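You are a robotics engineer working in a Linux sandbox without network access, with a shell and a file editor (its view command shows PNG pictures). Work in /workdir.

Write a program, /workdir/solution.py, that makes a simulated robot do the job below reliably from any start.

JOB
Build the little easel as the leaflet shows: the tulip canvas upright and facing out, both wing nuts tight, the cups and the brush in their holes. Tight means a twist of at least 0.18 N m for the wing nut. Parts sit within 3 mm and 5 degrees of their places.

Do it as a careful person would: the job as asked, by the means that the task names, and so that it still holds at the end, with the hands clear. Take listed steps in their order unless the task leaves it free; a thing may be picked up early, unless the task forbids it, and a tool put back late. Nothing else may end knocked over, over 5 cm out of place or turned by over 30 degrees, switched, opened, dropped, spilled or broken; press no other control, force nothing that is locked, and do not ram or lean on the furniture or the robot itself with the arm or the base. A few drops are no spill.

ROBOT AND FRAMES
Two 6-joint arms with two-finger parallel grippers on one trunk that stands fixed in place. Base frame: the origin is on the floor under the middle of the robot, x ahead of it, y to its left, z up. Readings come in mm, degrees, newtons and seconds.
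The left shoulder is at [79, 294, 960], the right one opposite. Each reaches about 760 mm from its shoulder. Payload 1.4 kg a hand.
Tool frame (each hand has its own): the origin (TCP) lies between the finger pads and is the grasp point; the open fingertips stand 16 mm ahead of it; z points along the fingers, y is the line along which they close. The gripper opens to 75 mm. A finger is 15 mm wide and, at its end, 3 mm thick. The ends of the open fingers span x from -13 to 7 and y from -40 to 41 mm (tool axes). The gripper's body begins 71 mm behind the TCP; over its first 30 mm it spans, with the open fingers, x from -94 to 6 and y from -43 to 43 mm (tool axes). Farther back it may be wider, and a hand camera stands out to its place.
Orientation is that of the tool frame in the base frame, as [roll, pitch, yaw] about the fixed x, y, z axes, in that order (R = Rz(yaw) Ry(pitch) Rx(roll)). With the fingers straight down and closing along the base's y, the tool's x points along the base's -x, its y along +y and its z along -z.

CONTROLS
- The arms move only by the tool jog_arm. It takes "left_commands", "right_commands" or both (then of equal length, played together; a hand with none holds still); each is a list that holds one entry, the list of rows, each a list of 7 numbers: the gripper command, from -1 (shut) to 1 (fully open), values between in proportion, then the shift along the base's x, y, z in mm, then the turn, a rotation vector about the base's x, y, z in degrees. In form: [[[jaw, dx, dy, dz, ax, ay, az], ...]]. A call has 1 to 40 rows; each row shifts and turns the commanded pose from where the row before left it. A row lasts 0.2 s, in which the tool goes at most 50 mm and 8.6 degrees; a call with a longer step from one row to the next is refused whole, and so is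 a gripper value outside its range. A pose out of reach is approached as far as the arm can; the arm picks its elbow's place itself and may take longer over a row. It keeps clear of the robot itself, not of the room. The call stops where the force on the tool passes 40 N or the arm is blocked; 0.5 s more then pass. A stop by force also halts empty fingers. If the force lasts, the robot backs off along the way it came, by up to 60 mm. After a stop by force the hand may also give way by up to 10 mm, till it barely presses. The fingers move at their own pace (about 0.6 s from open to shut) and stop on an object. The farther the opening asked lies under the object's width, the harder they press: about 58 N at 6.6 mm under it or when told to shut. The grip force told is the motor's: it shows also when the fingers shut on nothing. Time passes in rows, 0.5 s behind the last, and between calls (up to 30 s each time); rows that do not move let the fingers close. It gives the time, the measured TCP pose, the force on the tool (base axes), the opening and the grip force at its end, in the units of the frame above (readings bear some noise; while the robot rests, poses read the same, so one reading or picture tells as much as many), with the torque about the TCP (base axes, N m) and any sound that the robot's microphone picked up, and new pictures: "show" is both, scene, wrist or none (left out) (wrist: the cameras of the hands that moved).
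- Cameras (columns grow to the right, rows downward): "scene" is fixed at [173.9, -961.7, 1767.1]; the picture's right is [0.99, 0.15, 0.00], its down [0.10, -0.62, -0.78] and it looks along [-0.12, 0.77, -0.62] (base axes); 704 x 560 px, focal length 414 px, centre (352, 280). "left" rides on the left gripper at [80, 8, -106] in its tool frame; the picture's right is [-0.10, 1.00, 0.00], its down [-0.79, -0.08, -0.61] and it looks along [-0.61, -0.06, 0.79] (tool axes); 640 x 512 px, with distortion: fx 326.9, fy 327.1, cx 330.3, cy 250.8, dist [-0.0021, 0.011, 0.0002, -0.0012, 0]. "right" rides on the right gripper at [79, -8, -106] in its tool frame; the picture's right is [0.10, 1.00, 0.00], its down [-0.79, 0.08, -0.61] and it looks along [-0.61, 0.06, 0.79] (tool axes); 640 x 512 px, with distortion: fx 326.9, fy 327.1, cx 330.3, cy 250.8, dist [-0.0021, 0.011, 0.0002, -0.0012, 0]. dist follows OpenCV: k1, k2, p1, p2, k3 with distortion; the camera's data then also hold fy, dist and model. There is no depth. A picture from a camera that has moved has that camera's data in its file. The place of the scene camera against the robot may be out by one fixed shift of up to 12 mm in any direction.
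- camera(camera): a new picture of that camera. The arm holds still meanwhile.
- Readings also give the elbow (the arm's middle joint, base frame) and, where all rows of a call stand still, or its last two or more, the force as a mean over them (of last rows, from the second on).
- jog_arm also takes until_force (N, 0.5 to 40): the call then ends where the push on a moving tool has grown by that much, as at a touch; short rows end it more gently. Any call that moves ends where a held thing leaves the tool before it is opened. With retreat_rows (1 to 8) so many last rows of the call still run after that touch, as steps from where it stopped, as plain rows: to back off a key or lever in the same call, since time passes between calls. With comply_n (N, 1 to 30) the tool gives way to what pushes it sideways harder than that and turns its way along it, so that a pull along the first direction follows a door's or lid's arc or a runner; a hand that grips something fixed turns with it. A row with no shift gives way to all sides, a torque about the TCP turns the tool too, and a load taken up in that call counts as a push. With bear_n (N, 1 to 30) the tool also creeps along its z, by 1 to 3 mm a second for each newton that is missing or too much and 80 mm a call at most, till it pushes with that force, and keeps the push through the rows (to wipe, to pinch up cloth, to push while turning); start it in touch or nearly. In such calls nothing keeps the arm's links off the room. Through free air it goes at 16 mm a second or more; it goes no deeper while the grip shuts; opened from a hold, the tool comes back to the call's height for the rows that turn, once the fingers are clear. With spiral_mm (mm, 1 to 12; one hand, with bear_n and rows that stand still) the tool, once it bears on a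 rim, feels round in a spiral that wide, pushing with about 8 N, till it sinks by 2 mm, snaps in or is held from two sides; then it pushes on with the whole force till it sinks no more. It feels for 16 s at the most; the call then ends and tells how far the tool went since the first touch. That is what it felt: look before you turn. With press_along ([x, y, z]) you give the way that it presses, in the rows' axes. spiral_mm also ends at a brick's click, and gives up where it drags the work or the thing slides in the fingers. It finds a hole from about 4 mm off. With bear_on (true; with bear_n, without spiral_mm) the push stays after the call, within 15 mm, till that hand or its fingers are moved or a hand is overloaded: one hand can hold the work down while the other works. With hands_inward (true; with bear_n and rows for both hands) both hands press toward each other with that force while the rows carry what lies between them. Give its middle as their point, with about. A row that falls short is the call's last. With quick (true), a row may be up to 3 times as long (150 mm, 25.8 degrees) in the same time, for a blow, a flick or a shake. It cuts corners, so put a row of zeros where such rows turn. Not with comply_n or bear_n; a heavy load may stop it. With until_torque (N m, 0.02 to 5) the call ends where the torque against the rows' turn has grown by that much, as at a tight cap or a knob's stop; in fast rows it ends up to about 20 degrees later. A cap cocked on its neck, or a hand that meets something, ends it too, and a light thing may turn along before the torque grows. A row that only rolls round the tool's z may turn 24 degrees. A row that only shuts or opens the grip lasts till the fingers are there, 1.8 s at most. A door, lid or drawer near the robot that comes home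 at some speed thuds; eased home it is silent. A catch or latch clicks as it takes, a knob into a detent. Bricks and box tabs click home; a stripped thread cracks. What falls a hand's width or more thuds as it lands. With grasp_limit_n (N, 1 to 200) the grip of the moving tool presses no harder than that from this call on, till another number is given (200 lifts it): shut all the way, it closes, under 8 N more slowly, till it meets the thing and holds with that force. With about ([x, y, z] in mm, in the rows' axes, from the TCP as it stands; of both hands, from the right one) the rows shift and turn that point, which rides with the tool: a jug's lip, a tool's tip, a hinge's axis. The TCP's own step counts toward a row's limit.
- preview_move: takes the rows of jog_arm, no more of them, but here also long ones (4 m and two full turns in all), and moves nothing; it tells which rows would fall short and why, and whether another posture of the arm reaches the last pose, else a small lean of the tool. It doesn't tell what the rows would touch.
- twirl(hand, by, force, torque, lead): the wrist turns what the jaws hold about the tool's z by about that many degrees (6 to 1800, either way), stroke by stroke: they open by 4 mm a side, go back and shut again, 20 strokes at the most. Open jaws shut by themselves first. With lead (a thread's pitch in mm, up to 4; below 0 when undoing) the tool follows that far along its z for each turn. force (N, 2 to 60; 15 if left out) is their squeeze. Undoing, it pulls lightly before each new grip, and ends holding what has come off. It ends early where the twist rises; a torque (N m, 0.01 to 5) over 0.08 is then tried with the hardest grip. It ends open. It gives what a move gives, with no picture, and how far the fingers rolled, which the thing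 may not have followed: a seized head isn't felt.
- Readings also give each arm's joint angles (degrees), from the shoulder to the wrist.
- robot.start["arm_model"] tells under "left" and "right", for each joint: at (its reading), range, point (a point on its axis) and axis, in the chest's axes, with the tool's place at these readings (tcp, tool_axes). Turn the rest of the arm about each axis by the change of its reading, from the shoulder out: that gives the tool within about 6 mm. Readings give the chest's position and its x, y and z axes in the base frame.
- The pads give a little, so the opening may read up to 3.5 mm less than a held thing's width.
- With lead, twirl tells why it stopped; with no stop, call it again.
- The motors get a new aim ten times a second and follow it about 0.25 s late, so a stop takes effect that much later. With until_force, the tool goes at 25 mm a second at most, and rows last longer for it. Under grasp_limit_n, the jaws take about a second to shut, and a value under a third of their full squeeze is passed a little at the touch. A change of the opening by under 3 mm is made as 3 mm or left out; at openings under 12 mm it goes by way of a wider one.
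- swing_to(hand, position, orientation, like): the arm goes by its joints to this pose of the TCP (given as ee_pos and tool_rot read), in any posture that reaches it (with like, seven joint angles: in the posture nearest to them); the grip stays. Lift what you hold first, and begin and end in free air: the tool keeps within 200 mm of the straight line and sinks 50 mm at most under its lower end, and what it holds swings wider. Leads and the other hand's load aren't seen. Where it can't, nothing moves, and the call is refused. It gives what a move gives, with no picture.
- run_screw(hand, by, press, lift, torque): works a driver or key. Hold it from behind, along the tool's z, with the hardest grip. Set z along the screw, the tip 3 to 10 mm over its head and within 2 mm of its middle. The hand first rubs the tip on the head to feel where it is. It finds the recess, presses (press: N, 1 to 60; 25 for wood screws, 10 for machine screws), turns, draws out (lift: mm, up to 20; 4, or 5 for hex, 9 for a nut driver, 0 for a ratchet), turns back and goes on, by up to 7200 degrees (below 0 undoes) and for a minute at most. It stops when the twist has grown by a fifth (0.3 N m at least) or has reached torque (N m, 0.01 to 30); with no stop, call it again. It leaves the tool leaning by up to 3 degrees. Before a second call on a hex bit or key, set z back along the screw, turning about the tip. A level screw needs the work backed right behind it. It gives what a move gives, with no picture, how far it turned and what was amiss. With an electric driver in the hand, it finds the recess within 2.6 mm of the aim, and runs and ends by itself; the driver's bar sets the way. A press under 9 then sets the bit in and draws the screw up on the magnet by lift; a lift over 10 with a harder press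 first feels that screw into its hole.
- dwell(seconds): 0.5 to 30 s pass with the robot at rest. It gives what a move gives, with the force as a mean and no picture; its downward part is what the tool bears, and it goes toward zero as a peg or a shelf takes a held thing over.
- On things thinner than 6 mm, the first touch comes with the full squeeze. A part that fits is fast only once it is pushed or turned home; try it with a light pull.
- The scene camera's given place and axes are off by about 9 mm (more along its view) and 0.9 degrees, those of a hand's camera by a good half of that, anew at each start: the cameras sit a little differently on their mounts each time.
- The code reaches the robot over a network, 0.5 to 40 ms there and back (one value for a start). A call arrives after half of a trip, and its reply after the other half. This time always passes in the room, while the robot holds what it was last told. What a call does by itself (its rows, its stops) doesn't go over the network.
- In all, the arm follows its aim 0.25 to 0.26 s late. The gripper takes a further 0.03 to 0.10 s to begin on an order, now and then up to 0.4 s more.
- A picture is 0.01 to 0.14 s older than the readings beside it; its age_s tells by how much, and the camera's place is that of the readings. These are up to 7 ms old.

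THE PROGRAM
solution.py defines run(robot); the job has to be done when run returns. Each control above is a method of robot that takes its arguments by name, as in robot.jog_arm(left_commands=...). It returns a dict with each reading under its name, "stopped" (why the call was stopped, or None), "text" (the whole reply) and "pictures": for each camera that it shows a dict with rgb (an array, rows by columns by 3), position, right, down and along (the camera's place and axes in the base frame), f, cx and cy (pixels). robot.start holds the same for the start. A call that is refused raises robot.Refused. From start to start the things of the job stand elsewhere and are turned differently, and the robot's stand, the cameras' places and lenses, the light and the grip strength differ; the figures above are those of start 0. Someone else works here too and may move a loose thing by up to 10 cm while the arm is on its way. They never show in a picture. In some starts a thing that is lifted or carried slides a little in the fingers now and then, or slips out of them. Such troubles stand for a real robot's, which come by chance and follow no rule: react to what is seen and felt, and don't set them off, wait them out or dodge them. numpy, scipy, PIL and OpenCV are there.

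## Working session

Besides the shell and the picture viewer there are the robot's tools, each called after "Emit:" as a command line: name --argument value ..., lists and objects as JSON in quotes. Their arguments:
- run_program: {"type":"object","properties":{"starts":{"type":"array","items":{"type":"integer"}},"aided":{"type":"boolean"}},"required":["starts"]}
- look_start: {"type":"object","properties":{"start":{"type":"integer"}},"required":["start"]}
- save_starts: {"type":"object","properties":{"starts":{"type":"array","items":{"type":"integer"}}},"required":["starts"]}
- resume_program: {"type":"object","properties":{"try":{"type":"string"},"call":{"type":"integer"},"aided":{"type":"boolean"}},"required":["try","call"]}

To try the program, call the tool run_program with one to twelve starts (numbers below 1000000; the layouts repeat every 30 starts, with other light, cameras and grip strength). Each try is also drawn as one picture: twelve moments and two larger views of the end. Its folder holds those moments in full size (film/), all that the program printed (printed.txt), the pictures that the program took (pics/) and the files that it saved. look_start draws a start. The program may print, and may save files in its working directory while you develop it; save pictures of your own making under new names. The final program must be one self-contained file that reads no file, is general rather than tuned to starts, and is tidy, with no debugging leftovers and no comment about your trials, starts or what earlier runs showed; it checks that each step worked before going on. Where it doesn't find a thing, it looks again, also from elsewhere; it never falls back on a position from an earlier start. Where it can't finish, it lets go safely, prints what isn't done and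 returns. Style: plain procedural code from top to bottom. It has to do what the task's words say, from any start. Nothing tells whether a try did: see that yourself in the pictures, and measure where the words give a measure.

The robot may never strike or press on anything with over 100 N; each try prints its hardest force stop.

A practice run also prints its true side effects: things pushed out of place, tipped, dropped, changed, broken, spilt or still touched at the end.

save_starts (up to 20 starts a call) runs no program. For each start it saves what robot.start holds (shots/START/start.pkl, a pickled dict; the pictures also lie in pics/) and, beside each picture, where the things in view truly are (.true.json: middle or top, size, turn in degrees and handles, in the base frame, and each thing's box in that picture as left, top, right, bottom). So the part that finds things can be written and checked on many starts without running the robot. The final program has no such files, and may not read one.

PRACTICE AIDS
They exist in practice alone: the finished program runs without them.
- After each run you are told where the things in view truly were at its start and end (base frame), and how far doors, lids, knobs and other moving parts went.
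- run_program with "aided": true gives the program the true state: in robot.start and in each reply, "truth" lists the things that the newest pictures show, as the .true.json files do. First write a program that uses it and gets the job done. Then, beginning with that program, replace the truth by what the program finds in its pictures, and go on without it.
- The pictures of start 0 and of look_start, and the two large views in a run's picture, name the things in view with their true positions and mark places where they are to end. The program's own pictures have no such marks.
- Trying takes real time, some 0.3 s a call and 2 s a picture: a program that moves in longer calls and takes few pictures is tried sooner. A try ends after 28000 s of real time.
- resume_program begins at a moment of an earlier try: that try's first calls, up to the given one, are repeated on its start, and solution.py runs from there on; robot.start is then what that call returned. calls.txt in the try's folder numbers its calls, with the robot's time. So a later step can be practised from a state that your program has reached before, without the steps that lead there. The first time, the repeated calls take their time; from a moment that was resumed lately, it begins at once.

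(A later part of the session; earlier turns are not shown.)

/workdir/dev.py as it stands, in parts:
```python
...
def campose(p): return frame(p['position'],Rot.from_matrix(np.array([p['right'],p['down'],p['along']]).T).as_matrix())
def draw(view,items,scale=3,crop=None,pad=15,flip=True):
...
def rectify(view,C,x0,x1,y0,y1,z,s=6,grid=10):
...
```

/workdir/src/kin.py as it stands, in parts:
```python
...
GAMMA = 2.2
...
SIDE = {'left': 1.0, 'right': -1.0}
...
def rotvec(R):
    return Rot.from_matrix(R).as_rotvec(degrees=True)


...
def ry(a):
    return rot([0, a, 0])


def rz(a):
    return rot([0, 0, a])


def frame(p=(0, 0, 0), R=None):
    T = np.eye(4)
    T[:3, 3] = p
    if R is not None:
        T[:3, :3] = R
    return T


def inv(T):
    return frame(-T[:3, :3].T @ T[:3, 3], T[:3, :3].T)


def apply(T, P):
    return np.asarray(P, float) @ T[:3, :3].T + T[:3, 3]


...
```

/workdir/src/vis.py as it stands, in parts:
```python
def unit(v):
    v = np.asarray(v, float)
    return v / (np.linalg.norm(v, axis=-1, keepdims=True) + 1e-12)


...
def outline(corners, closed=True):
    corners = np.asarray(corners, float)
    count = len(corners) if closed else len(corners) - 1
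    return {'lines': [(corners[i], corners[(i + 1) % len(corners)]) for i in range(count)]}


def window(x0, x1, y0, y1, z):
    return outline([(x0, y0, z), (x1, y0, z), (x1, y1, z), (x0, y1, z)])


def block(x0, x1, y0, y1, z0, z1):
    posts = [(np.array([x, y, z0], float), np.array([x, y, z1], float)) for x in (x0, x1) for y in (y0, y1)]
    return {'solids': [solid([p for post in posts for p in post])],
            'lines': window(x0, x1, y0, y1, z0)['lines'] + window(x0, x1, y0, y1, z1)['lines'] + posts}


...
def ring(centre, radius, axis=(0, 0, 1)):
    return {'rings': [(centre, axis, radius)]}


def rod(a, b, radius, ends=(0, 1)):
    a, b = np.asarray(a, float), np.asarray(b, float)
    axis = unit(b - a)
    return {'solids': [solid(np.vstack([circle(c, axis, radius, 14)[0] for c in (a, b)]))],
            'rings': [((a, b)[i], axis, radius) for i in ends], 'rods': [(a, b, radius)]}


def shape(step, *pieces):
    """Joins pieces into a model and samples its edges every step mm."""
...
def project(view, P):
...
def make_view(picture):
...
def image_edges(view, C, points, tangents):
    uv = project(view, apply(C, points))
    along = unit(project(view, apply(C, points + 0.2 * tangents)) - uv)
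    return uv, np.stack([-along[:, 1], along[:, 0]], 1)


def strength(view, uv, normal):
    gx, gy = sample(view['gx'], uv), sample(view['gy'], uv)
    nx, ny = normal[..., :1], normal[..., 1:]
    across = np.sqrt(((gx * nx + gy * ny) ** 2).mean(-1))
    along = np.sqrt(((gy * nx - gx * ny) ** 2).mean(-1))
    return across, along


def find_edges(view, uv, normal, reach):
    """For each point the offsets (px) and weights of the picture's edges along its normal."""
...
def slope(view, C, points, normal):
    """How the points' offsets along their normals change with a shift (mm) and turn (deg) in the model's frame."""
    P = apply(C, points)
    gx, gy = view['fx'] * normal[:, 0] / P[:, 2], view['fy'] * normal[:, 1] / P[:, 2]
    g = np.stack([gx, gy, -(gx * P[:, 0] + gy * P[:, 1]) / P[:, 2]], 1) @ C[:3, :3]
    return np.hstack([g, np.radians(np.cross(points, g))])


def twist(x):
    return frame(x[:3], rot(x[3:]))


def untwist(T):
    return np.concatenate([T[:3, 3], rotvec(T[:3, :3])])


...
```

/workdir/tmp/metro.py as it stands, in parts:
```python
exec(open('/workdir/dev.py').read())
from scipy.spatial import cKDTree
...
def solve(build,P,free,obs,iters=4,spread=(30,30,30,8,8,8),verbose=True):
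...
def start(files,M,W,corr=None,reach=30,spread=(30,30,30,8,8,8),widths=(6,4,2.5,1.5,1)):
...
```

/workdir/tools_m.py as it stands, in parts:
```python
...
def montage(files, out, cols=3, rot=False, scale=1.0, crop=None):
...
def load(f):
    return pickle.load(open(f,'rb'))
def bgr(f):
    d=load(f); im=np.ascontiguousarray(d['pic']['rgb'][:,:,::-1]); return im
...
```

View /workdir/tmp/a.png

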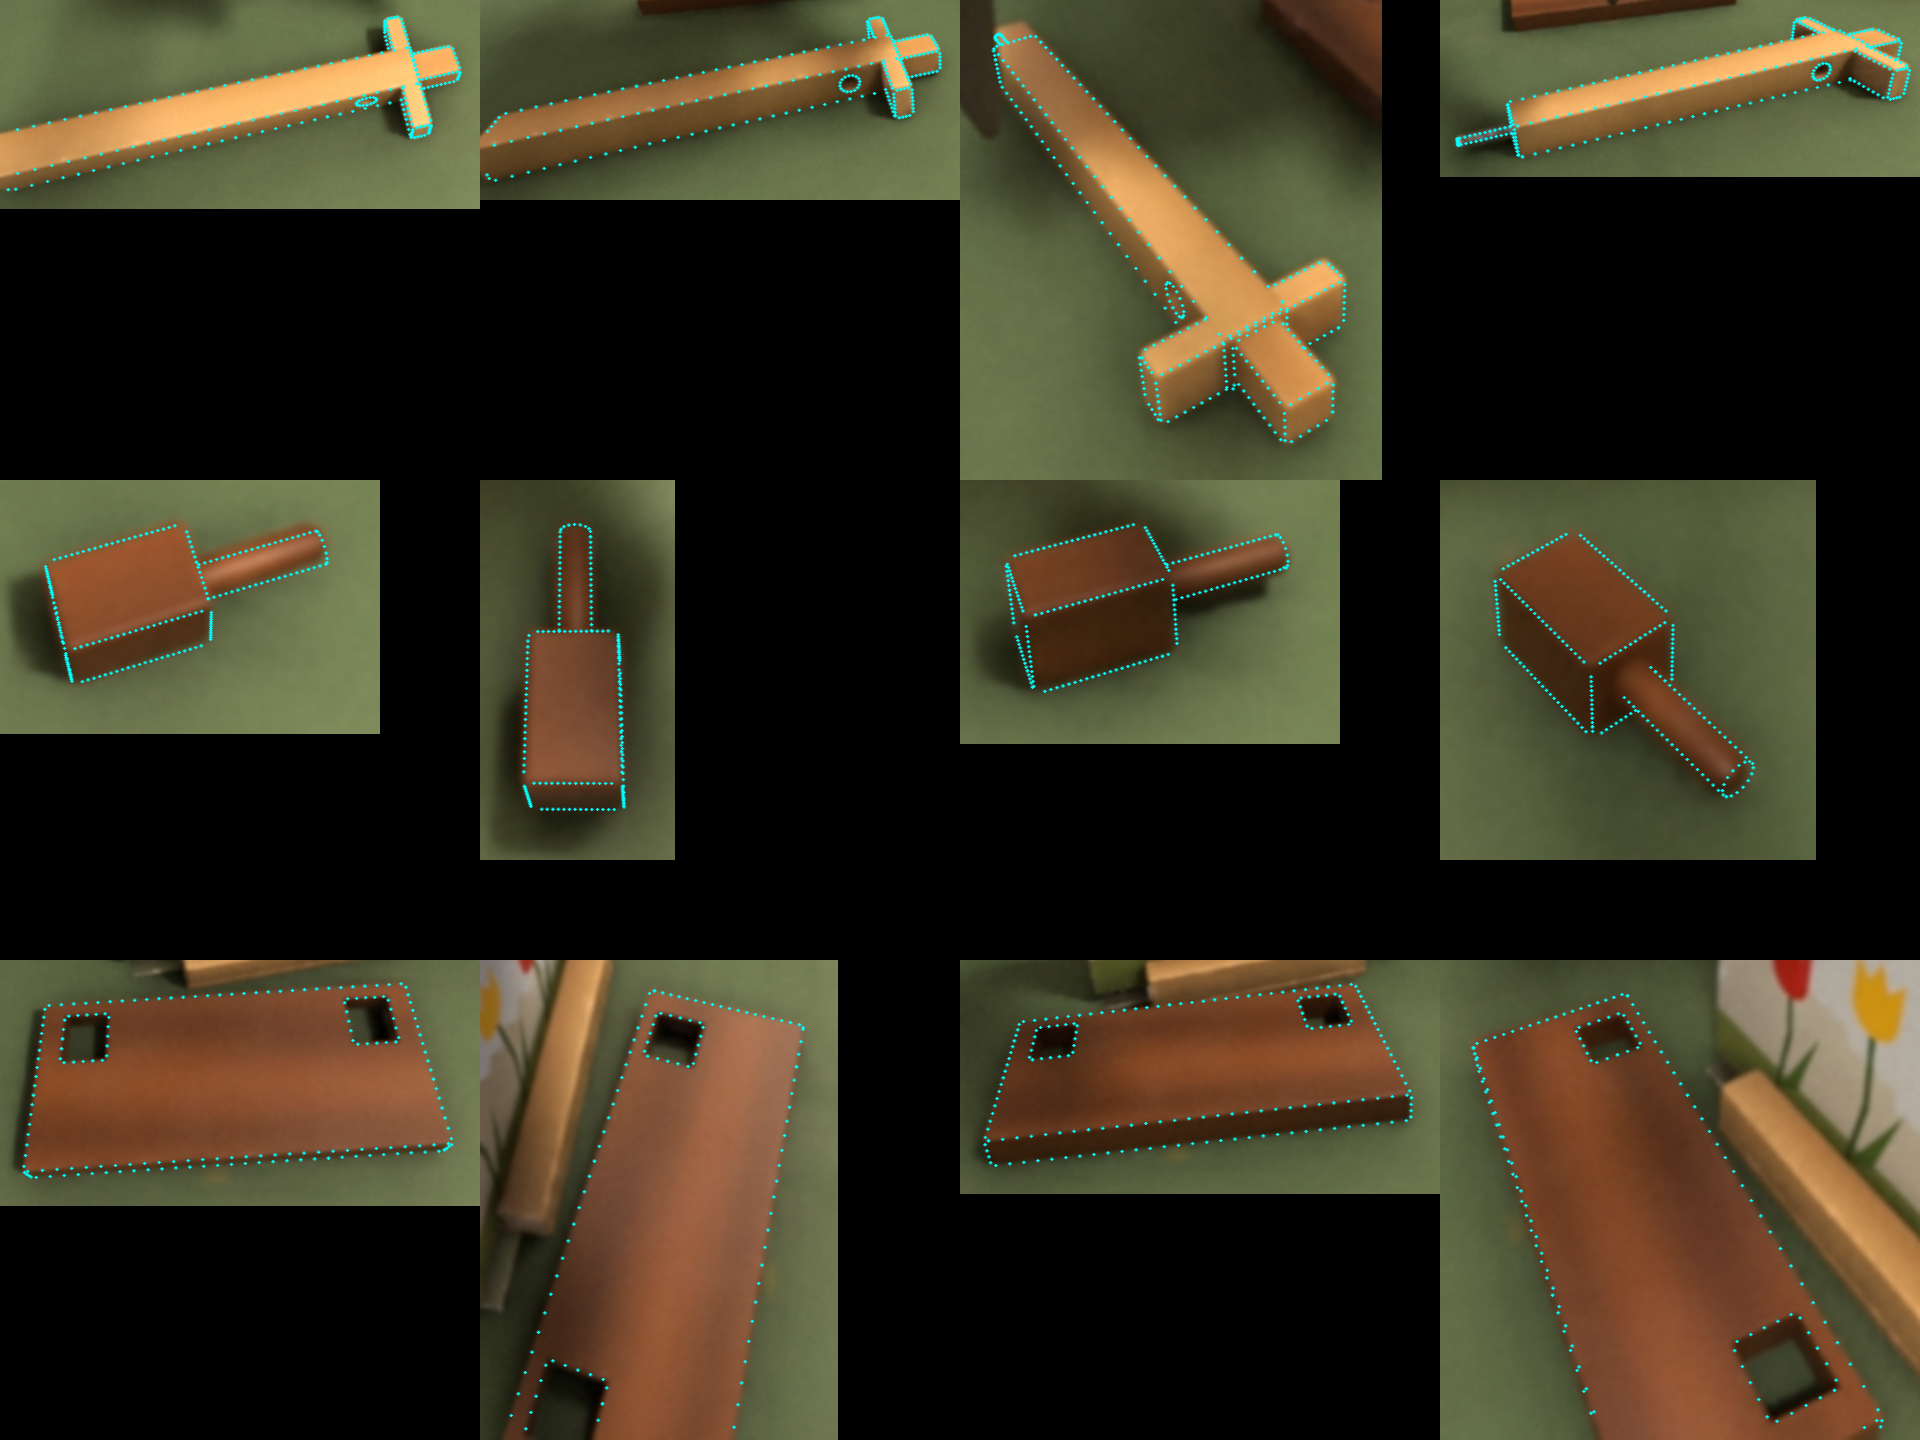

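```bash
cd /workdir; cat > tmp/m4.py <<'EOF'
exec(open('/workdir/tmp/metro.py').read())
G=lambda n:sorted(glob.glob(f'runs/007_start2/*{n}*.pkl'))
ims=[]
def upright(tx,ty,tl,fl,ft,fw,px,py,top,sr,end,hz,hr):
    return shape(2,block(-tx,tx,-ty,ty,-tl,0),block(-fw,fw,-fl,fl,0,ft),block(-px,px,-py,py,0,top),rod((0,0,top),(0,0,end),sr,(1,)),ring((0,-py,hz),hr,(0,1,0)),ring((0,py,hz),hr,(0,1,0)))
P=dict(tx=5.7,ty=5.7,tl=18,fl=23.7,ft=7.7,fw=7.7,px=7.7,py=7.7,top=159,sr=2.5,end=183,hz=22,hr=3.3)
W=frame([350,413,748],rz(92)@ry(90))@frame([0,0,-82.5])
obs=start(G('up1')+G('up2'),upright(**P),W,spread=(2,8,8,1.5,.5,.5))
for o in obs:o.append((1,3,3,.5,.3,.3))
solve(upright,P,['top','tl','fl','ft','hz','tx','ty'],obs,6)
o=obs[6]; print((W@inv(o[1]))[:3,3]-campose(load(G('up2')[2])['pic'])[:3,3])
Q=frame(R=np.array([[0,0,1],[1,0,0],[0,1,0.]]).T)
a=rectify(obs[2][0],obs[2][1]@Q,-25,50,-15,15,-8,10,5); b=rectify(obs[4][0],obs[4][1]@frame(R=np.array([[0,0,1],[0,1,0],[-1,0,0.]]).T),140,195,-15,15,0,10,5)
def bar(L,w,H,r,mx): return shape(3,block(-L,L,-w,w,0,H),ring((-mx,0,H),r),ring((mx,0,H),r))
P=dict(L=72,w=11,H=12,r=3.5,mx=55)
obs=start(G('bar'),bar(**P),frame([299,-39,740],rz(96)),reach=45,spread=(20,20,20,3,3,5))
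M=solve(bar,P,['L','w','H','r'],obs,6)
for f,o in zip(G('bar'),obs):
    Tc=campose(load(f)['pic']); Tt=frame([299,-39,740],rz(96))@inv(o[1]); print(Tt[:3,3]-Tc[:3,3],rotvec(Tt[:3,:3]@Tc[:3,:3].T))
def ledge(L,yb,ym,yg,yf,H,Hg,Hf,hx,hy,mx):
    return shape(3,block(-L,L,ym,yb,0,H),block(-L,L,yf,yg,0,Hf),{'solids':block(-L,L,yf,yb,0,Hg)['solids']},outline([(-L,ym,Hg),(-L,yg,Hg),(L,yg,Hg),(L,ym,Hg)]),*[window(s*mx-hx,s*mx+hx,-hy,hy,H) for s in (-1,1)])
P=dict(L=95,yb=14,ym=-14,yg=-28,yf=-37,H=26,Hg=12,Hf=26,hx=8.7,hy=8.7,mx=55)
obs=start(G('ledge'),ledge(**P),frame([424,-215,740],rz(100))@frame([0,11.5,0]),reach=45,spread=(20,20,20,3,3,5))
M2=solve(ledge,P,[k for k in P if k!='mx'],obs,8)
ims+=[a,b]+[draw(o[0],[(M2,o[1])],740) for o in obs]
montage(ims[:2],'tmp/b.png',2);montage(ims[2:],'tmp/a.png',2,scale=0.8)
A=cv2.imread('tmp/a.png');B=cv2.imread('tmp/b.png');montage([B],'tmp/b.png',1)
EOF
python3 tmp/m4.py | sed 's/np.float64//g'
```

```text
{'top': '159.93+-0.08', 'tl': '18.02+-0.06', 'fl': '23.67+-0.03', 'ft': '7.23+-0.04', 'hz': '21.74+-0.09', 'tx': '5.62+-0.05', 'ty': '5.79+-0.03'}
support [(0.82), (0.88), (0.83), (0.69), (0.75), (0.76), (0.73), (0.78)]
[-9.22 10.73  0.99]
{'L': '71.87+-0.07', 'w': '10.93+-0.03', 'H': '10.92+-0.10', 'r': '3.64+-0.03'}
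support [(0.96), (1.0), (0.99), (0.96)]
[-4.25  4.52  0.22] [-2.99 -2.29  2.26]
[ 6.82 -3.06  5.63] [-1.5  -0.51  2.07]
[-4.28  2.53 -2.57] [-3.13 -2.67  0.9 ]
[-2.14  7.92 -4.12] [-3.07 -1.97  2.3 ]
{'L': '94.89+-0.09', 'yb': '15.13+-0.05', 'ym': '-12.01+-0.05', 'yg': '-25.33+-0.07', 'yf': '-35.64+-0.08', 'H': '25.49+-0.13', 'Hg': '13.00+-0.14', 'Hf': '25.13+-0.13', 'hx': '8.57+-0.05', 'hy': '8.50+-0.04'}
support [(0.98), (0.93), (0.99), (0.95)]
```

View /workdir/tmp/a.png

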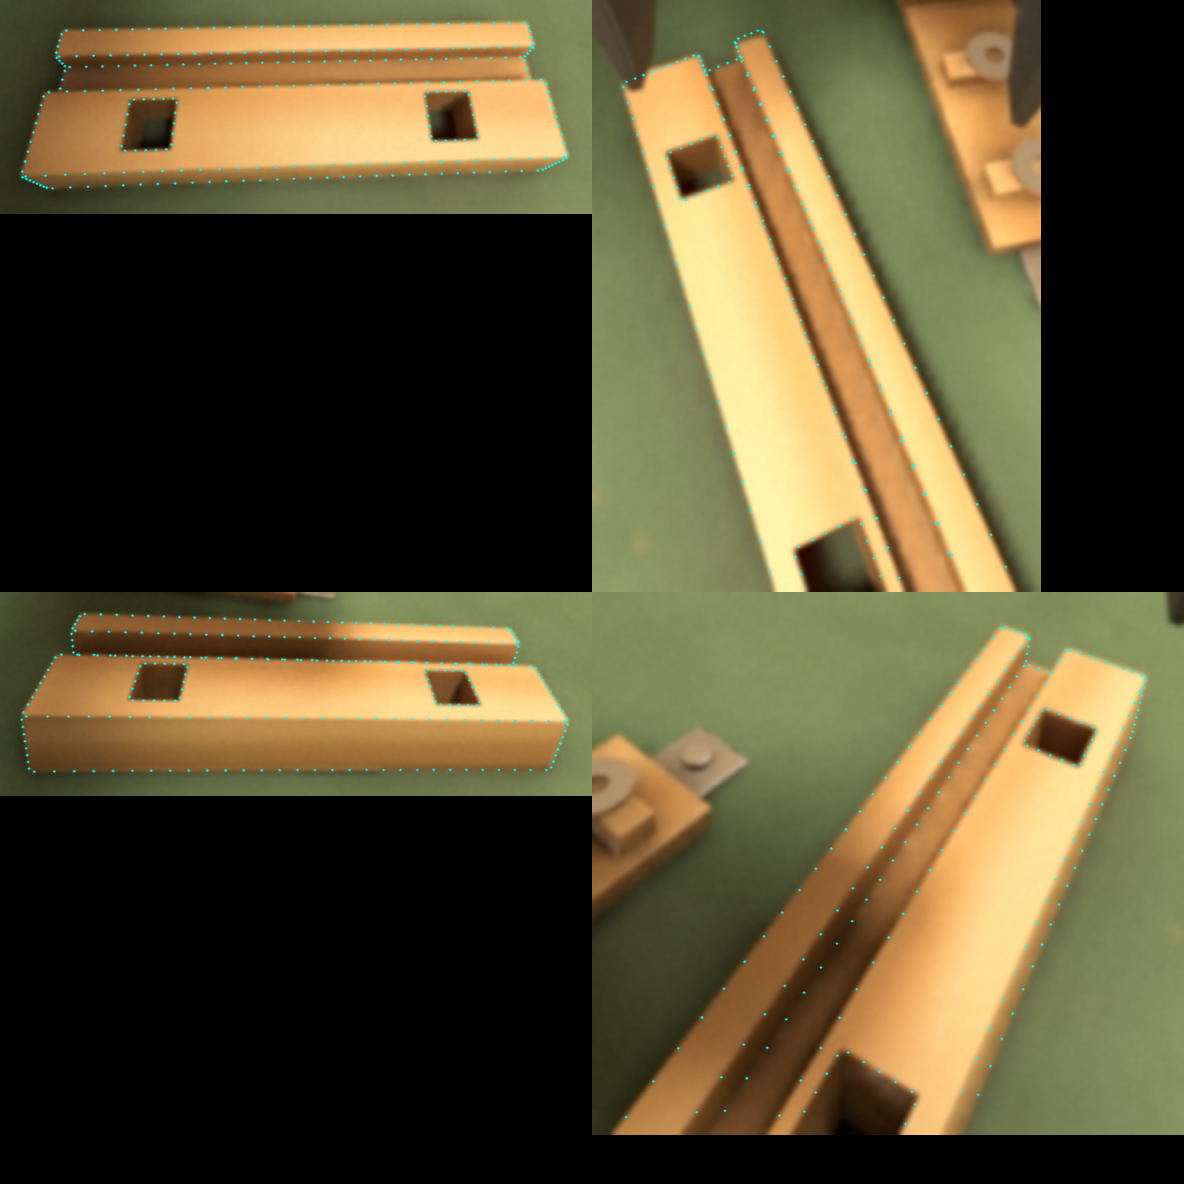

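View /workdir/tmp/b.png

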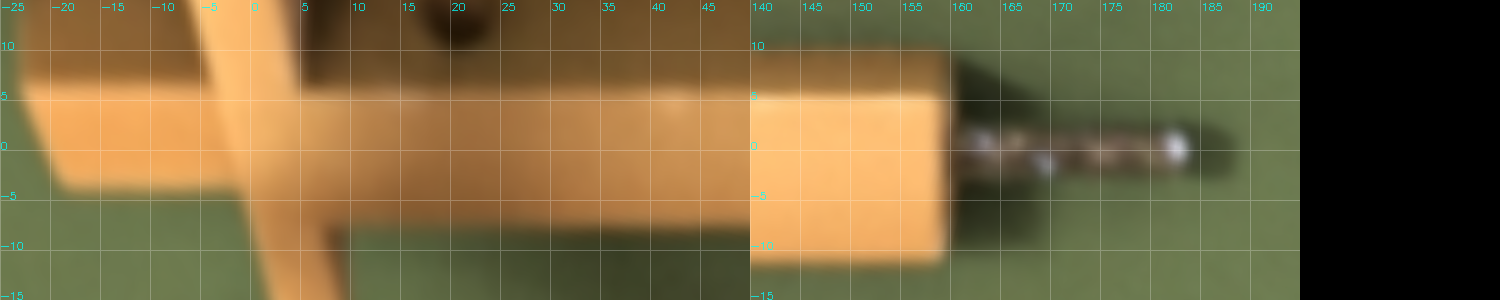

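```bash
cd /workdir
python3 - <<'EOF'
exec(open('/workdir/dev.py').read())
f=sorted(glob.glob('runs/008_start2/*jaw.pkl'))
def g(f,crop,s):
    im=bgr(f); im=(255*np.clip(im/160.,0,1)**0.7).astype(np.uint8)[crop[1]:crop[3],crop[0]:crop[2]]
    im=cv2.resize(im,None,fx=s,fy=s,interpolation=cv2.INTER_CUBIC)
    for x in range(crop[0],crop[2],20):
        cv2.line(im,(int((x-crop[0]+.5)*s),0),(int((x-crop[0]+.5)*s),8),(0,255,255)); cv2.putText(im,str(x),(int((x-crop[0])*s)-10,20),0,0.33,(0,255,255))
    for y in range(crop[1],crop[3],20):
        cv2.line(im,(0,int((y-crop[1]+.5)*s)),(8,int((y-crop[1]+.5)*s)),(0,255,255)); cv2.putText(im,str(y),(10,int((y-crop[1])*s)+4),0,0.33,(0,255,255))
    return im
montage([g(f[0],(80,200,620,460),3),g(f[8],(80,200,620,460),3)],'tmp/a.png',1)
EOF
```

```text
(no output)
```

View /workdir/tmp/a.png

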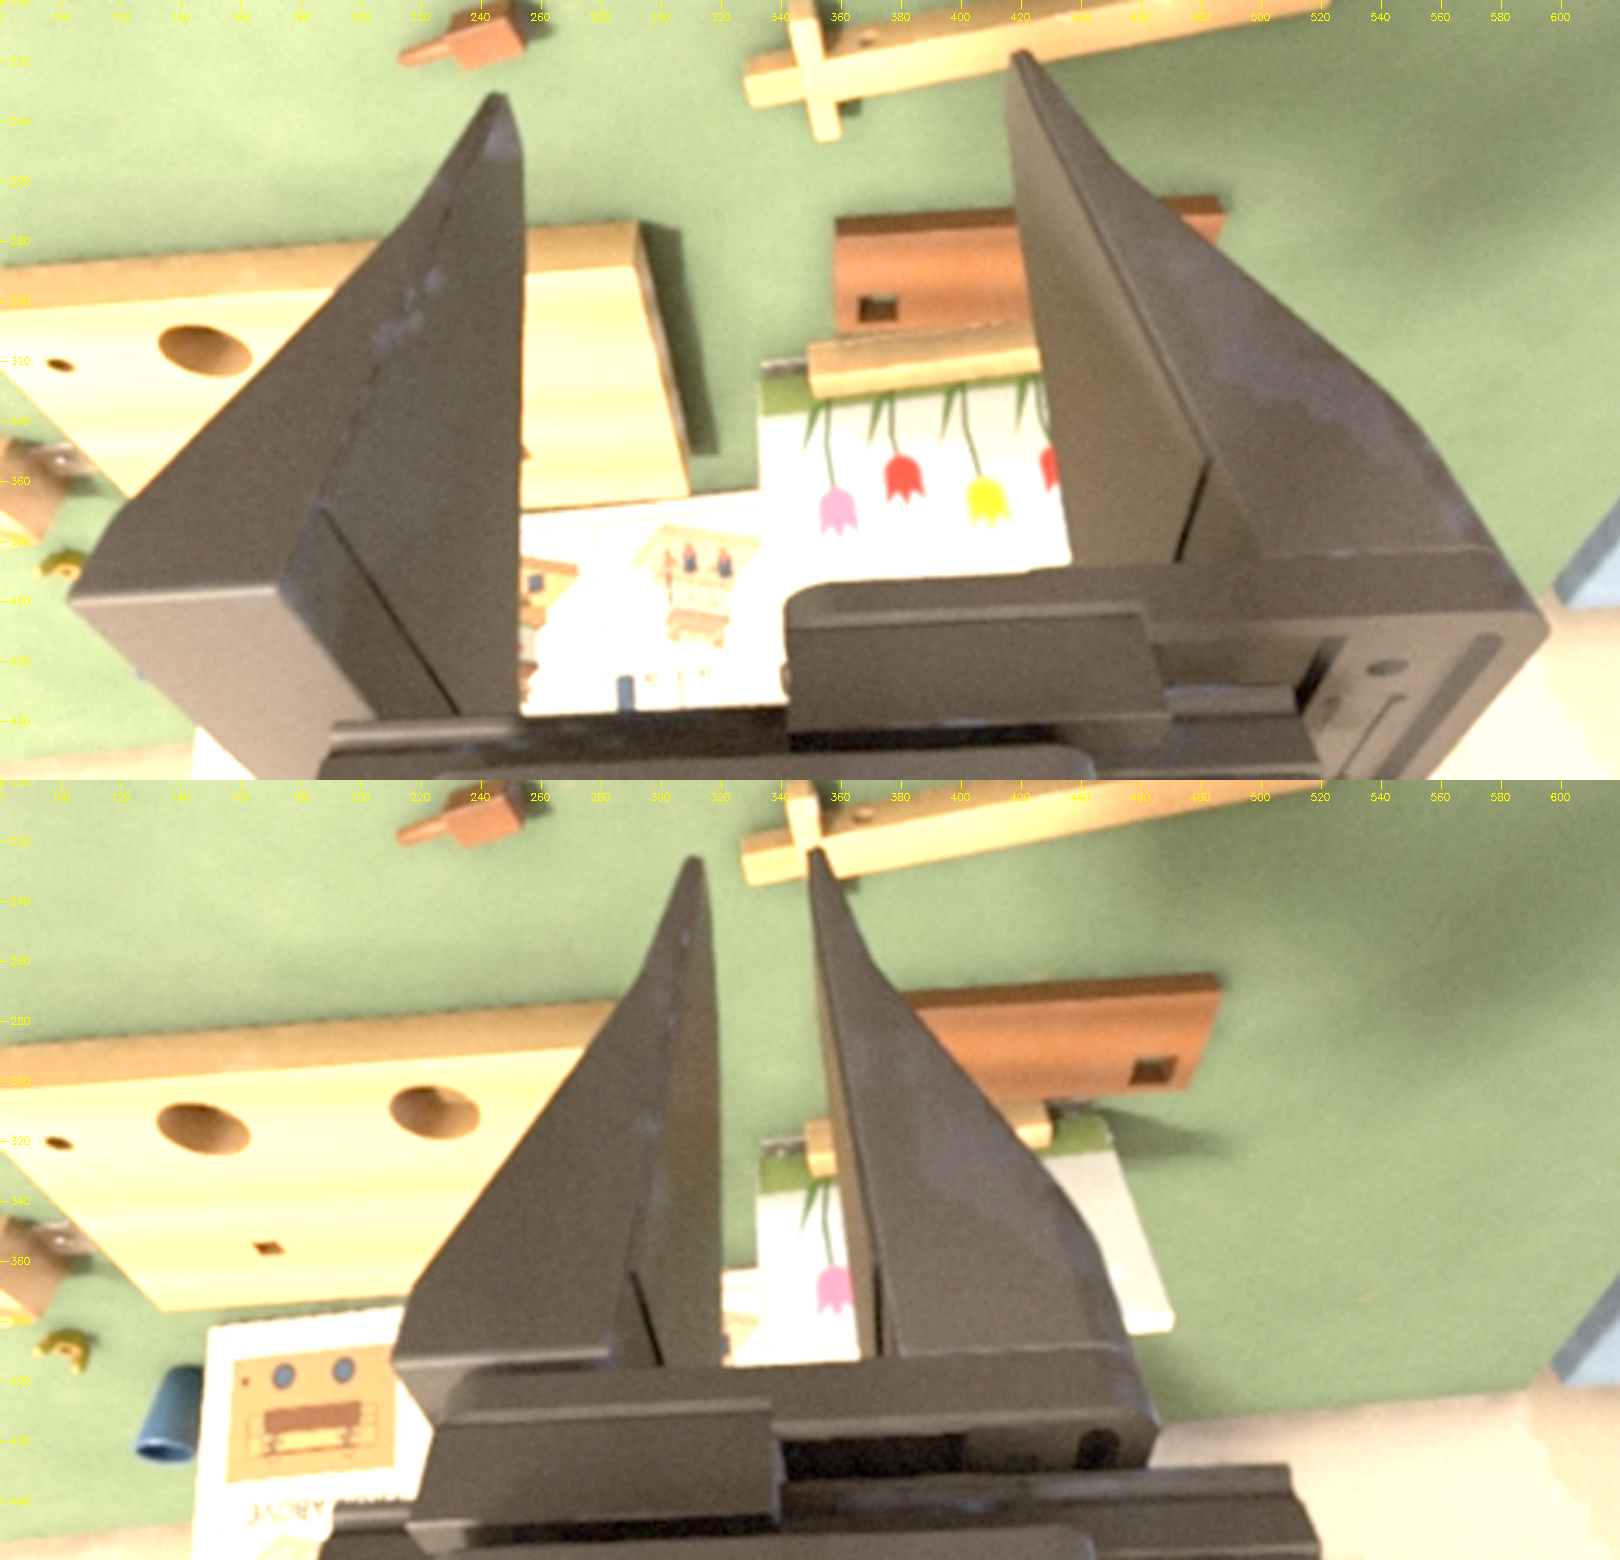

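```bash
cd /workdir; cat > tmp/f1.py <<'EOF'
exec(open('/workdir/dev.py').read())
def nominal(h):
    s=SIDE[h]; along=unit([-0.6096,-0.0598*s,0.7905]); right=unit([-0.0977*s,0.9952,0]); right=unit(right-along*(right@along))
    return frame([80,8*s,-106],np.array([right,np.cross(along,right),along]).T)
X=nominal('left')
def ray(uv): return X[:3,:3]@np.array([(uv[0]-330.3)/326.9,(uv[1]-250.8)/327.1,1])
def tri(a,b,s):
    A=np.c_[ray(a),-ray(b)]; t=np.linalg.lstsq(A,np.array([0,s*30.,0]),rcond=None)[0]
    return X[:3,3]+t[0]*ray(a)-[0,s*37.5,0]
for s,L in ((-1,[((246,231),(311,225)),((217,271),(293,266)),((120,370),(218,369)),((103,399),(211,394)),((172,397),(282,391)),((186,369),(290,363))]),(1,[((420,216),(352,222)),((451,254),(371,261)),((548,338),(444,349)),((575,383),(456,389)),((596,409),(466,416)),((483,353),(372,360)),((342,402),(219,413)),((461,404),(336,407))])):
    for a,b in L: print(s,a,tri(a,b,s))
for s,L in ((-1,[(249,232),(254,255),(254,290),(254,350),(253,438)]),(1,[(417,218),(415,240),(420,280),(428,330),(437,388)])):
    for a in L:
        for dy in (0,-1.5):
            r=ray(a); print(s,a,X[:3,3]+r*(s*37.5-8-dy)/r[1],end='')
        print()
EOF
python3 tmp/f1.py
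```

```text
-1 (246, 231) [-0.24 -1.1  17.71]
-1 (217, 271) [ 0.33 -6.76 -9.95]
-1 (120, 370) [ -0.91 -25.19 -50.93]
-1 (103, 399) [  0.66 -24.   -60.68]
-1 (172, 397) [ -0.37  -5.18 -60.56]
-1 (186, 369) [  0.75  -3.59 -52.98]
1 (420, 216) [ 0.39  2.4  17.24]
1 (451, 254) [-0.21  8.18 -9.69]
1 (548, 338) [ -3.93  25.77 -46.48]
1 (575, 383) [ -3.98  25.38 -60.44]
1 (596, 409) [ -2.16  25.18 -68.03]
1 (483, 353) [  0.21   4.23 -52.95]
1 (342, 402) [  3.91 -34.16 -66.48]
1 (461, 404) [  0.45  -5.88 -66.61]
-1 (249, 232) [ -1.13 -37.5   18.04]-1 (249, 232) [  1.54 -36.    13.95]
-1 (254, 255) [-12.66 -37.5   15.5 ]-1 (254, 255) [ -9.61 -36.    11.49]
-1 (254, 290) [-22.83 -37.5    2.27]-1 (254, 290) [-19.44 -36.    -1.3 ]
-1 (254, 350) [-39.03 -37.5  -18.79]-1 (254, 350) [-35.1  -36.   -21.67]
-1 (253, 438) [-59.01 -37.5  -47.01]-1 (253, 438) [-54.43 -36.   -48.95]
1 (417, 218) [ 2.51 37.5  12.6 ]1 (417, 218) [-1.43 39.   18.63]
1 (415, 240) [-9.54 37.5  13.21]1 (415, 240) [-14.09  39.    19.27]
1 (420, 280) [-21.    37.5   -0.83]1 (420, 280) [-26.13  39.     4.51]
1 (428, 330) [-31.73  37.5  -19.48]1 (428, 330) [-37.41  39.   -15.08]
1 (437, 388) [-43.18  37.5  -38.35]1 (437, 388) [-49.44  39.   -34.91]
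```

```bash
cd /workdir; cat > tmp/f2.py <<'EOF'
exec(open('/workdir/dev.py').read())
def nominal(h):
    s=SIDE[h]; along=unit([-0.6096,-0.0598*s,0.7905]); right=unit([-0.0977*s,0.9952,0]); right=unit(right-along*(right@along))
    return frame([80,8*s,-106],np.array([right,np.cross(along,right),along]).T)
# polylines: (side, vertices); y measured outward from the pad
L=[(-1,[(0,3,16),(0,7.3,-10),(-2,25,-50),(-2,24.5,-61)]),(1,[(0,3,16),(0,7.3,-10),(-3,25,-46),(-3,25,-68)]),
   (-1,[(-1,0,16),(-11,0,14),(-22,0,1),(-36,0,-19),(-52,0,-42)]),(1,[(-1,0,16),(-11,0,14),(-22,0,1),(-34,0,-17),(-44,0,-34)]),
   (-1,[(0,0.3,16.5),(0,2.7,16.5)]),(1,[(0,0.3,16.5),(0,2.7,16.5)]),
   (-1,[(-2,24,-61),(-20,24,-61)]),(1,[(0,-30,-61),(0,-5,-61)]),(1,[(0,-35,-63),(0,-35,-71)])]
L=[(s,np.array(v,float)) for s,v in L]
def pts(L,op):
    P=[];T=[];W=[];nv=sum(len(v) for s,v in L);k=0
    for s,v in L:
        for i in range(len(v)-1):
            ln=np.linalg.norm(v[i+1]-v[i]); n=max(4,int(ln/2.5))
            for t in np.linspace(0.15 if ln>4 else 0.3,0.85 if ln>4 else .7,n):
                p=v[i]*(1-t)+v[i+1]*t; P.append([p[0],s*(p[1]+op/2),p[2]]); T.append(unit((v[i+1]-v[i])*[1,s,1]))
                w=np.zeros(nv); w[k+i]=1-t; w[k+i+1]=t; W.append((w,s))
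        k+=len(v)
    return np.array(P),np.array(T),W
groups=[]
for s in range(30):
    st=pickle.load(open(f'shots/{s}/start.pkl','rb'))
    for h in SIDE: groups.append(dict(h=h,v=[(make_view(st['pictures'][h]),75.)],C=inv(nominal(h))))
    for g in groups[-2:]:
        for k in ('rgb',): pass
for h in SIDE:
    ds=[load(f) for f in sorted(glob.glob('runs/008_start2/*jaw.pkl'))]
    groups.append(dict(h=h,v=[(make_view(d['pic']),d[h+'_opening']) for d in ds if d['cam']==h and d[h+'_opening']>5],C=inv(nominal(h))))
def model(op):
    P,T,W=pts(L,op); return dict(points=P,tangents=T,ids=np.arange(len(P)),rods=[],solids=[],step=2)
for g in groups:
    v,op=g['v'][0]; M=model(op); C=g['C']; best=None
    uv,n=image_edges(v,C,M['points'],M['tangents'])
    S=np.stack(np.meshgrid(*[np.arange(-9,9.1,1.)]*3),-1).reshape(-1,3)
    uv=project(v,apply(C,M['points'][::3]+S[:,None])); a,b=strength(v,uv,n[::3]); sc=np.clip(a-b,0,.15).mean(1)
    g['C']=fit(v,M,C@frame(S[sc.argmax()]),[2,2,2,.4,.4,.4],widths=(3,2,1.5))['C']
nv=sum(len(v) for s,v in L)
for it in range(10):
    H=np.eye(3*nv)*0.3; gr=np.zeros(3*nv); keep=[]
    for g in groups:
        Hc=np.zeros((6,6));B=np.zeros((3*nv,6));gc=np.zeros(6); C=g['C']; wt=1 if len(g['v'])==1 else 4; sup=[]
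        for v,op in g['v']:
            P,T,W=pts(L,op); uv,n=image_edges(v,C,P,T); off,w=find_edges(v,uv,n,6)
            w=w*np.exp(-0.5*(off/(2.5 if it<4 else 1.0))**2); t=w.sum(1); goal=(w*off).sum(1)/(t+1e-9); t=wt*t/(t+.3); sup.append(np.sqrt((t*goal**2).sum()/t.sum()))
            J=slope(v,C,P,n); A=np.array([np.outer(w_,j[:3]*[1,s,1]).ravel() for (w_,s),j in zip(W,J)])
            Hc+=(J*t[:,None]).T@J; B+=(A*t[:,None]).T@J; gc+=J.T@(t*goal); H+=(A*t[:,None]).T@A; gr+=A.T@(t*goal)
        # prior in the camera's frame
        E=untwist(inv(nominal(g['h']))@inv(C)); Jp=np.array([(untwist(inv(nominal(g['h']))@inv(C@twist(np.eye(6)[i]*1e-3)))-E)/1e-3 for i in range(6)]).T
        Wp=np.diag(1/np.square([2.5,2.5,2.5,.3,.3,.3]))*1.0; Hc+=Jp.T@Wp@Jp; gc-=Jp.T@Wp@E; g['E']=E; g['rms']=np.mean(sup)
        H-=B@np.linalg.solve(Hc,B.T); gr-=B@np.linalg.solve(Hc,gc); keep.append((Hc,B,gc))
    dx=np.linalg.solve(H,gr); k=0
    for s,v in L: v+=dx[3*k:3*(k+len(v))].reshape(-1,3); k+=len(v)
    for g,(Hc,B,gc) in zip(groups,keep): g['C']=g['C']@twist(np.linalg.solve(Hc,gc-B.T@dx))
for s,v in L: print(s,v.round(2).tolist())
E=np.array([g['E'] for g in groups]); print('mean',E.mean(0),'sd',E.std(0),'max',np.abs(E).max(0)); print('rms',np.array([g['rms'] for g in groups]))
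print(E[4:6],E[-2:])
g=groups[-1]; montage([draw(v,[(model(op),g['C'])],2,(60,190,600,450),flip=False) for v,op in (g['v'][0],g['v'][4])],'tmp/a.png',1)
EOF
python3 tmp/f2.py
```

```text
-1 [[4.85, 3.82, 16.31], [4.27, 8.7, -8.98], [4.74, 25.21, -49.61], [2.42, 25.61, -85.86]]
1 [[4.53, 2.27, 15.83], [4.53, 6.77, -9.04], [3.47, 23.46, -46.62], [1.72, 24.86, -82.81]]
-1 [[-1.2, 1.06, 18.4], [-6.78, 1.07, 18.11], [-19.2, 1.07, 4.26], [-38.12, 2.37, -16.72], [-56.75, 3.66, -37.24]]
1 [[-0.9, -0.9, 17.97], [-6.33, -1.13, 16.9], [-18.57, -1.02, 3.96], [-37.65, 0.28, -16.98], [-49.76, 1.15, -30.12]]
-1 [[5.42, 0.8, 16.94], [4.15, 3.37, 18.83]]
1 [[1.61, 0.71, 22.5], [2.47, 3.07, 21.29]]
-1 [[-0.84, 24.89, -59.79], [-18.34, 24.04, -60.38]]
1 [[5.94, -29.54, -61.57], [5.73, -4.47, -61.36]]
1 [[3.04, -35.76, -63.29], [4.17, -35.31, -71.31]]
mean [-0.04 -0.07  0.04 -0.02 -0.01  0.03] sd [3.17 3.02 5.78 0.3  0.44 0.28] max [ 7.03  6.93 12.15  0.71  1.13  0.76]
rms [0.39 0.39 0.29 0.33 0.36 0.4  0.32 0.43 0.34 0.35 0.27 0.48 0.57 0.4  0.29 0.33 0.3  0.56 0.37 0.4  0.36 0.36 0.31 0.35 0.29 0.35 0.26 0.39 0.35 0.44 0.28 0.34 0.29 0.44 0.28
 0.72 0.31 0.63 0.32 0.34 0.38 0.37 0.3  0.39 0.29 0.58 0.22 0.3  0.35 0.36 0.73 0.53 0.25 0.38 0.3  0.4  0.55 0.43 0.3  0.37 0.39 0.32]
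[[-0.53 -4.91 -1.05 -0.45 -0.49 -0.07]
 [ 1.84 -0.68 -4.49 -0.37  0.25 -0.38]] [[-0.47 -5.04 -1.01 -0.47 -0.53 -0.02]
 [ 3.04 -1.59 -4.13 -0.71 -0.21 -0.43]]
```

View /workdir/tmp/a.png

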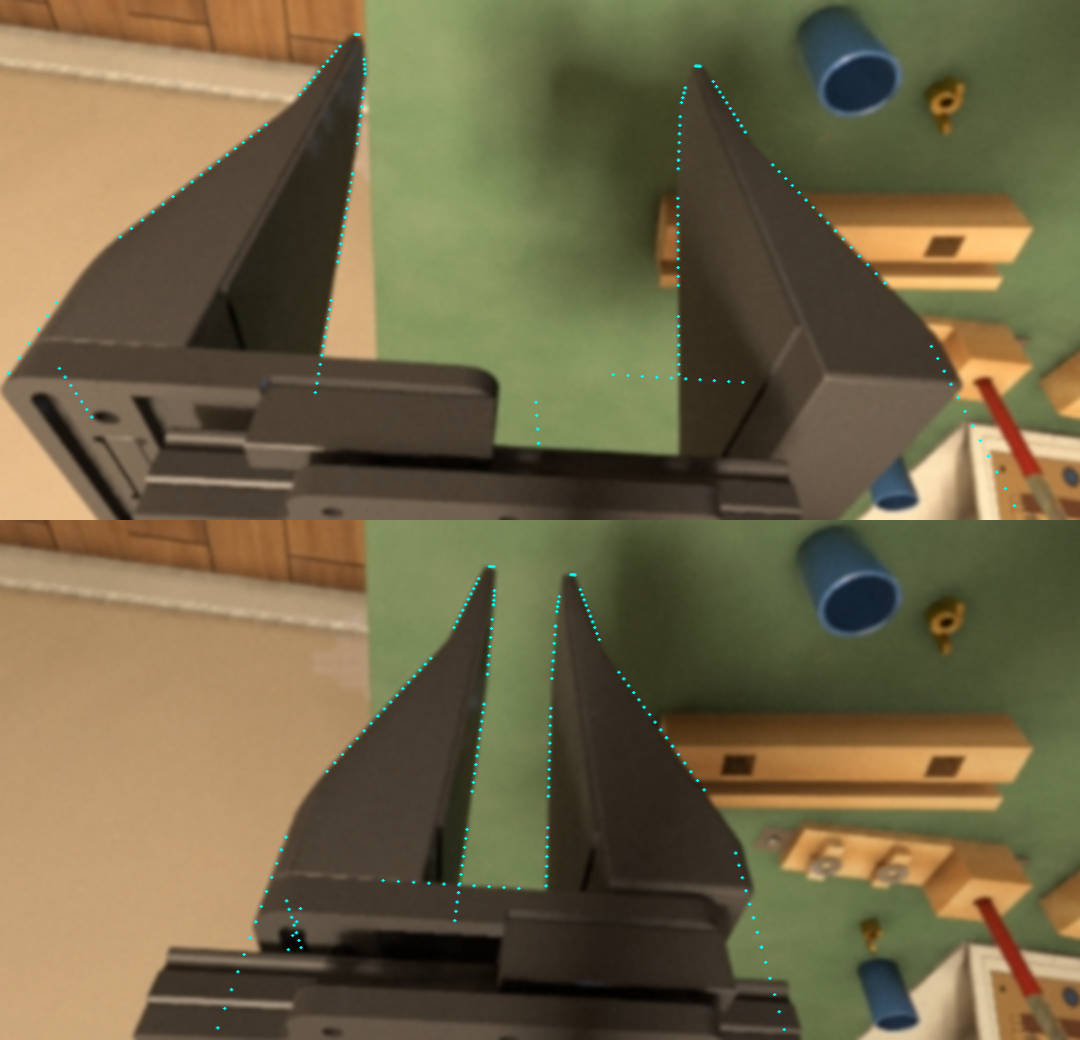

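```bash
cd /workdir; cat > tmp/f3.py <<'EOF'
exec(open('/workdir/dev.py').read())
def nominal(h):
    s=SIDE[h]; along=unit([-0.6096,-0.0598*s,0.7905]); right=unit([-0.0977*s,0.9952,0]); right=unit(right-along*(right@along))
    return frame([80,8*s,-106],np.array([right,np.cross(along,right),along]).T)
V=np.array([(4.6,3,15),(4.4,7.7,-10),(4.2,24.2,-49),(3.5,24.8,-53),(3,25,-60),(3,25,-69), # outer 0-5
 (0,0,16.3),(-6.5,0,16.3),(-19,0,3),(-37,0,-17),(-54,0,-36), # back 6-10
 (3.5,.3,16.3),(3.5,2.7,16.3), # tip 11,12
 (2,24.5,-61.5),(-16,24.5,-61.5),(5.8,-29,-62.5),(5.8,-8,-62.5),(4.5,-34,-65),(4.5,-34,-71)],float)
fixed=np.zeros(V.shape,bool); fixed[6:11,1]=True; fixed[[6,7],2]=True; fixed[:6,2]=True; fixed[8:11,2]=True; fixed[6,0]=True; fixed[[11,12],1]=True; fixed[[11,12],2]=True; fixed[[13,14],0]=True; fixed[[15,16],1]=True; fixed[[17,18],2]=True
SEG=[(s,a,b) for s in (-1,1) for a,b in ((0,1),(1,2),(6,7),(7,8),(8,9),(11,12))]+[(-1,9,10),(-1,3,4),(1,3,5),(-1,13,14),(1,15,16),(1,17,18)]
def pts(op,h):
    P=[];T=[];W=[]
    for s,a,b in SEG:
        s=s*SIDE[h]; ln=np.linalg.norm(V[b]-V[a]); n=max(4,int(ln/2.5))
        for t in np.linspace(0.15 if ln>4 else 0.3,0.85 if ln>4 else .7,n):
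            p=V[a]*(1-t)+V[b]*t; P.append([p[0],s*(p[1]+op/2),p[2]]); T.append(unit((V[b]-V[a])*[1,s,1]))
            w=np.zeros(len(V)); w[a]=1-t; w[b]=t; W.append((w,s))
    return np.array(P),np.array(T),W
groups=[]
for s in range(30):
    st=pickle.load(open(f'shots/{s}/start.pkl','rb'))
    for h in SIDE: groups.append(dict(h=h,v=[(make_view(st['pictures'][h]),75.)],C=inv(nominal(h))))
for h in SIDE:
    ds=[load(f) for f in sorted(glob.glob('runs/008_start2/*jaw.pkl'))]
    groups.append(dict(h=h,v=[(make_view(d['pic']),d[h+'_opening']) for d in ds if d['cam']==h and d[h+'_opening']>20],C=inv(nominal(h))))
def model(op,h):
    P,T,W=pts(op,h); return dict(points=P,tangents=T,ids=np.arange(len(P)),rods=[],solids=[],step=2)
for g in groups:
    v,op=g['v'][0]; M=model(op,g['h']); C=g['C']; best=None
    uv,n=image_edges(v,C,M['points'],M['tangents'])
    S=np.stack(np.meshgrid(np.arange(-9,9.1,.75),np.arange(-9,9.1,.75),np.arange(-15,15.1,1.5)),-1).reshape(-1,3)
    uv=project(v,apply(C,M['points'][::3])+S[:,None]); a,b=strength(v,uv,n[::3]); sc=np.clip(a-b,0,.15).mean(1)
    g['C']=fit(v,M,frame(S[sc.argmax()])@C,[2,2,2,.4,.4,.4],widths=(3,2,1.5))['C']
nv=len(V)
for it in range(10):
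    H=np.diag(np.where(fixed.ravel(),1e8,1.0)); gr=np.zeros(3*nv); keep=[]
    for g in groups:
        Hc=np.zeros((6,6));B=np.zeros((3*nv,6));gc=np.zeros(6); C=g['C']; wt=1 if len(g['v'])==1 else 4; sup=[]
        for v,op in g['v']:
            P,T,W=pts(op,g['h']); uv,n=image_edges(v,C,P,T); off,w=find_edges(v,uv,n,6)
            w=w*np.exp(-0.5*(off/(2.5 if it<4 else 1.0))**2); t=w.sum(1); goal=(w*off).sum(1)/(t+1e-9); t=wt*t/(t+.3); sup.append(np.sqrt((t*goal**2).sum()/t.sum()))
            J=slope(v,C,P,n); A=np.array([np.outer(w_,j[:3]*[1,s,1]).ravel() for (w_,s),j in zip(W,J)])
            Hc+=(J*t[:,None]).T@J; B+=(A*t[:,None]).T@J; gc+=J.T@(t*goal); H+=(A*t[:,None]).T@A; gr+=A.T@(t*goal)
        E=untwist(inv(nominal(g['h']))@inv(C)); Jp=np.array([(untwist(inv(nominal(g['h']))@inv(C@twist(np.eye(6)[i]*1e-3)))-E)/1e-3 for i in range(6)]).T
        Wp=np.diag(1/np.square([3,3,6,.35,.35,.35]))*0.5; Hc+=Jp.T@Wp@Jp; gc-=Jp.T@Wp@E; g['E']=E; g['rms']=np.mean(sup); g['sd']=np.sqrt(np.diag(Jp@np.linalg.inv(Hc)@Jp.T)*0.3)
        H-=B@np.linalg.solve(Hc,B.T); gr-=B@np.linalg.solve(Hc,gc); keep.append((Hc,B,gc))
    dx=np.linalg.solve(H,gr); V+=dx.reshape(-1,3)
    for g,(Hc,B,gc) in zip(groups,keep): g['C']=g['C']@twist(np.linalg.solve(Hc,gc-B.T@dx))
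print(V.round(2).tolist())
E=np.array([g['E'] for g in groups]); print('mean',E[0::2].mean(0),E[1::2].mean(0),'sd',E.std(0),'max',np.abs(E).max(0)); print('rms',np.percentile([g['rms'] for g in groups],[10,50,90,100]))
print(E[4:6],E[-2:],groups[4]['sd'],groups[-2]['sd'])
g=groups[-1]; montage([draw(v,[(model(op,'right'),g['C'])],1.6,(60,190,600,450),flip=False) for v,op in (g['v'][0],g['v'][3])],'tmp/a.png',2)
EOF
python3 tmp/f3.py
```

```text
[[5.22, 2.46, 15.0], [4.28, 7.51, -10.0], [3.9, 24.14, -49.0], [7.4, 21.79, -53.0], [4.31, 25.51, -60.0], [0.16, 26.45, -69.0], [0.0, 0.0, 16.3], [-6.45, -0.0, 16.3], [-18.4, 0.0, 3.0], [-31.42, 0.0, -17.0], [-44.77, 0.0, -36.0], [4.12, 0.3, 16.3], [4.69, 2.7, 16.3], [2.0, 23.23, -62.71], [-16.0, 22.93, -62.81], [14.82, -29.0, -69.17], [15.74, -8.0, -69.64], [1.81, -35.23, -65.0], [3.5, -34.81, -71.0]]
mean [ 0.16  0.61 -0.55  0.03 -0.15 -0.1 ] [ 0.27  0.8   2.59 -0.06  0.19 -0.02] sd [3.02 2.68 7.   0.46 0.38 0.25] max [ 6.86  6.49 17.31  1.19  1.15  0.58]
rms [0.26 0.37 0.69 0.81]
[[-0.19 -3.13 -3.34 -0.29 -0.22  0.01]
 [ 3.07  0.64 -5.61 -0.33  0.15 -0.39]] [[-0.29 -5.7  -0.91 -1.19 -0.24 -0.06]
 [ 3.3   0.7  -5.45 -0.27  0.04 -0.35]] [0.18 0.13 0.06 0.07 0.07 0.05] [0.05 0.04 0.02 0.02 0.02 0.02]
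```

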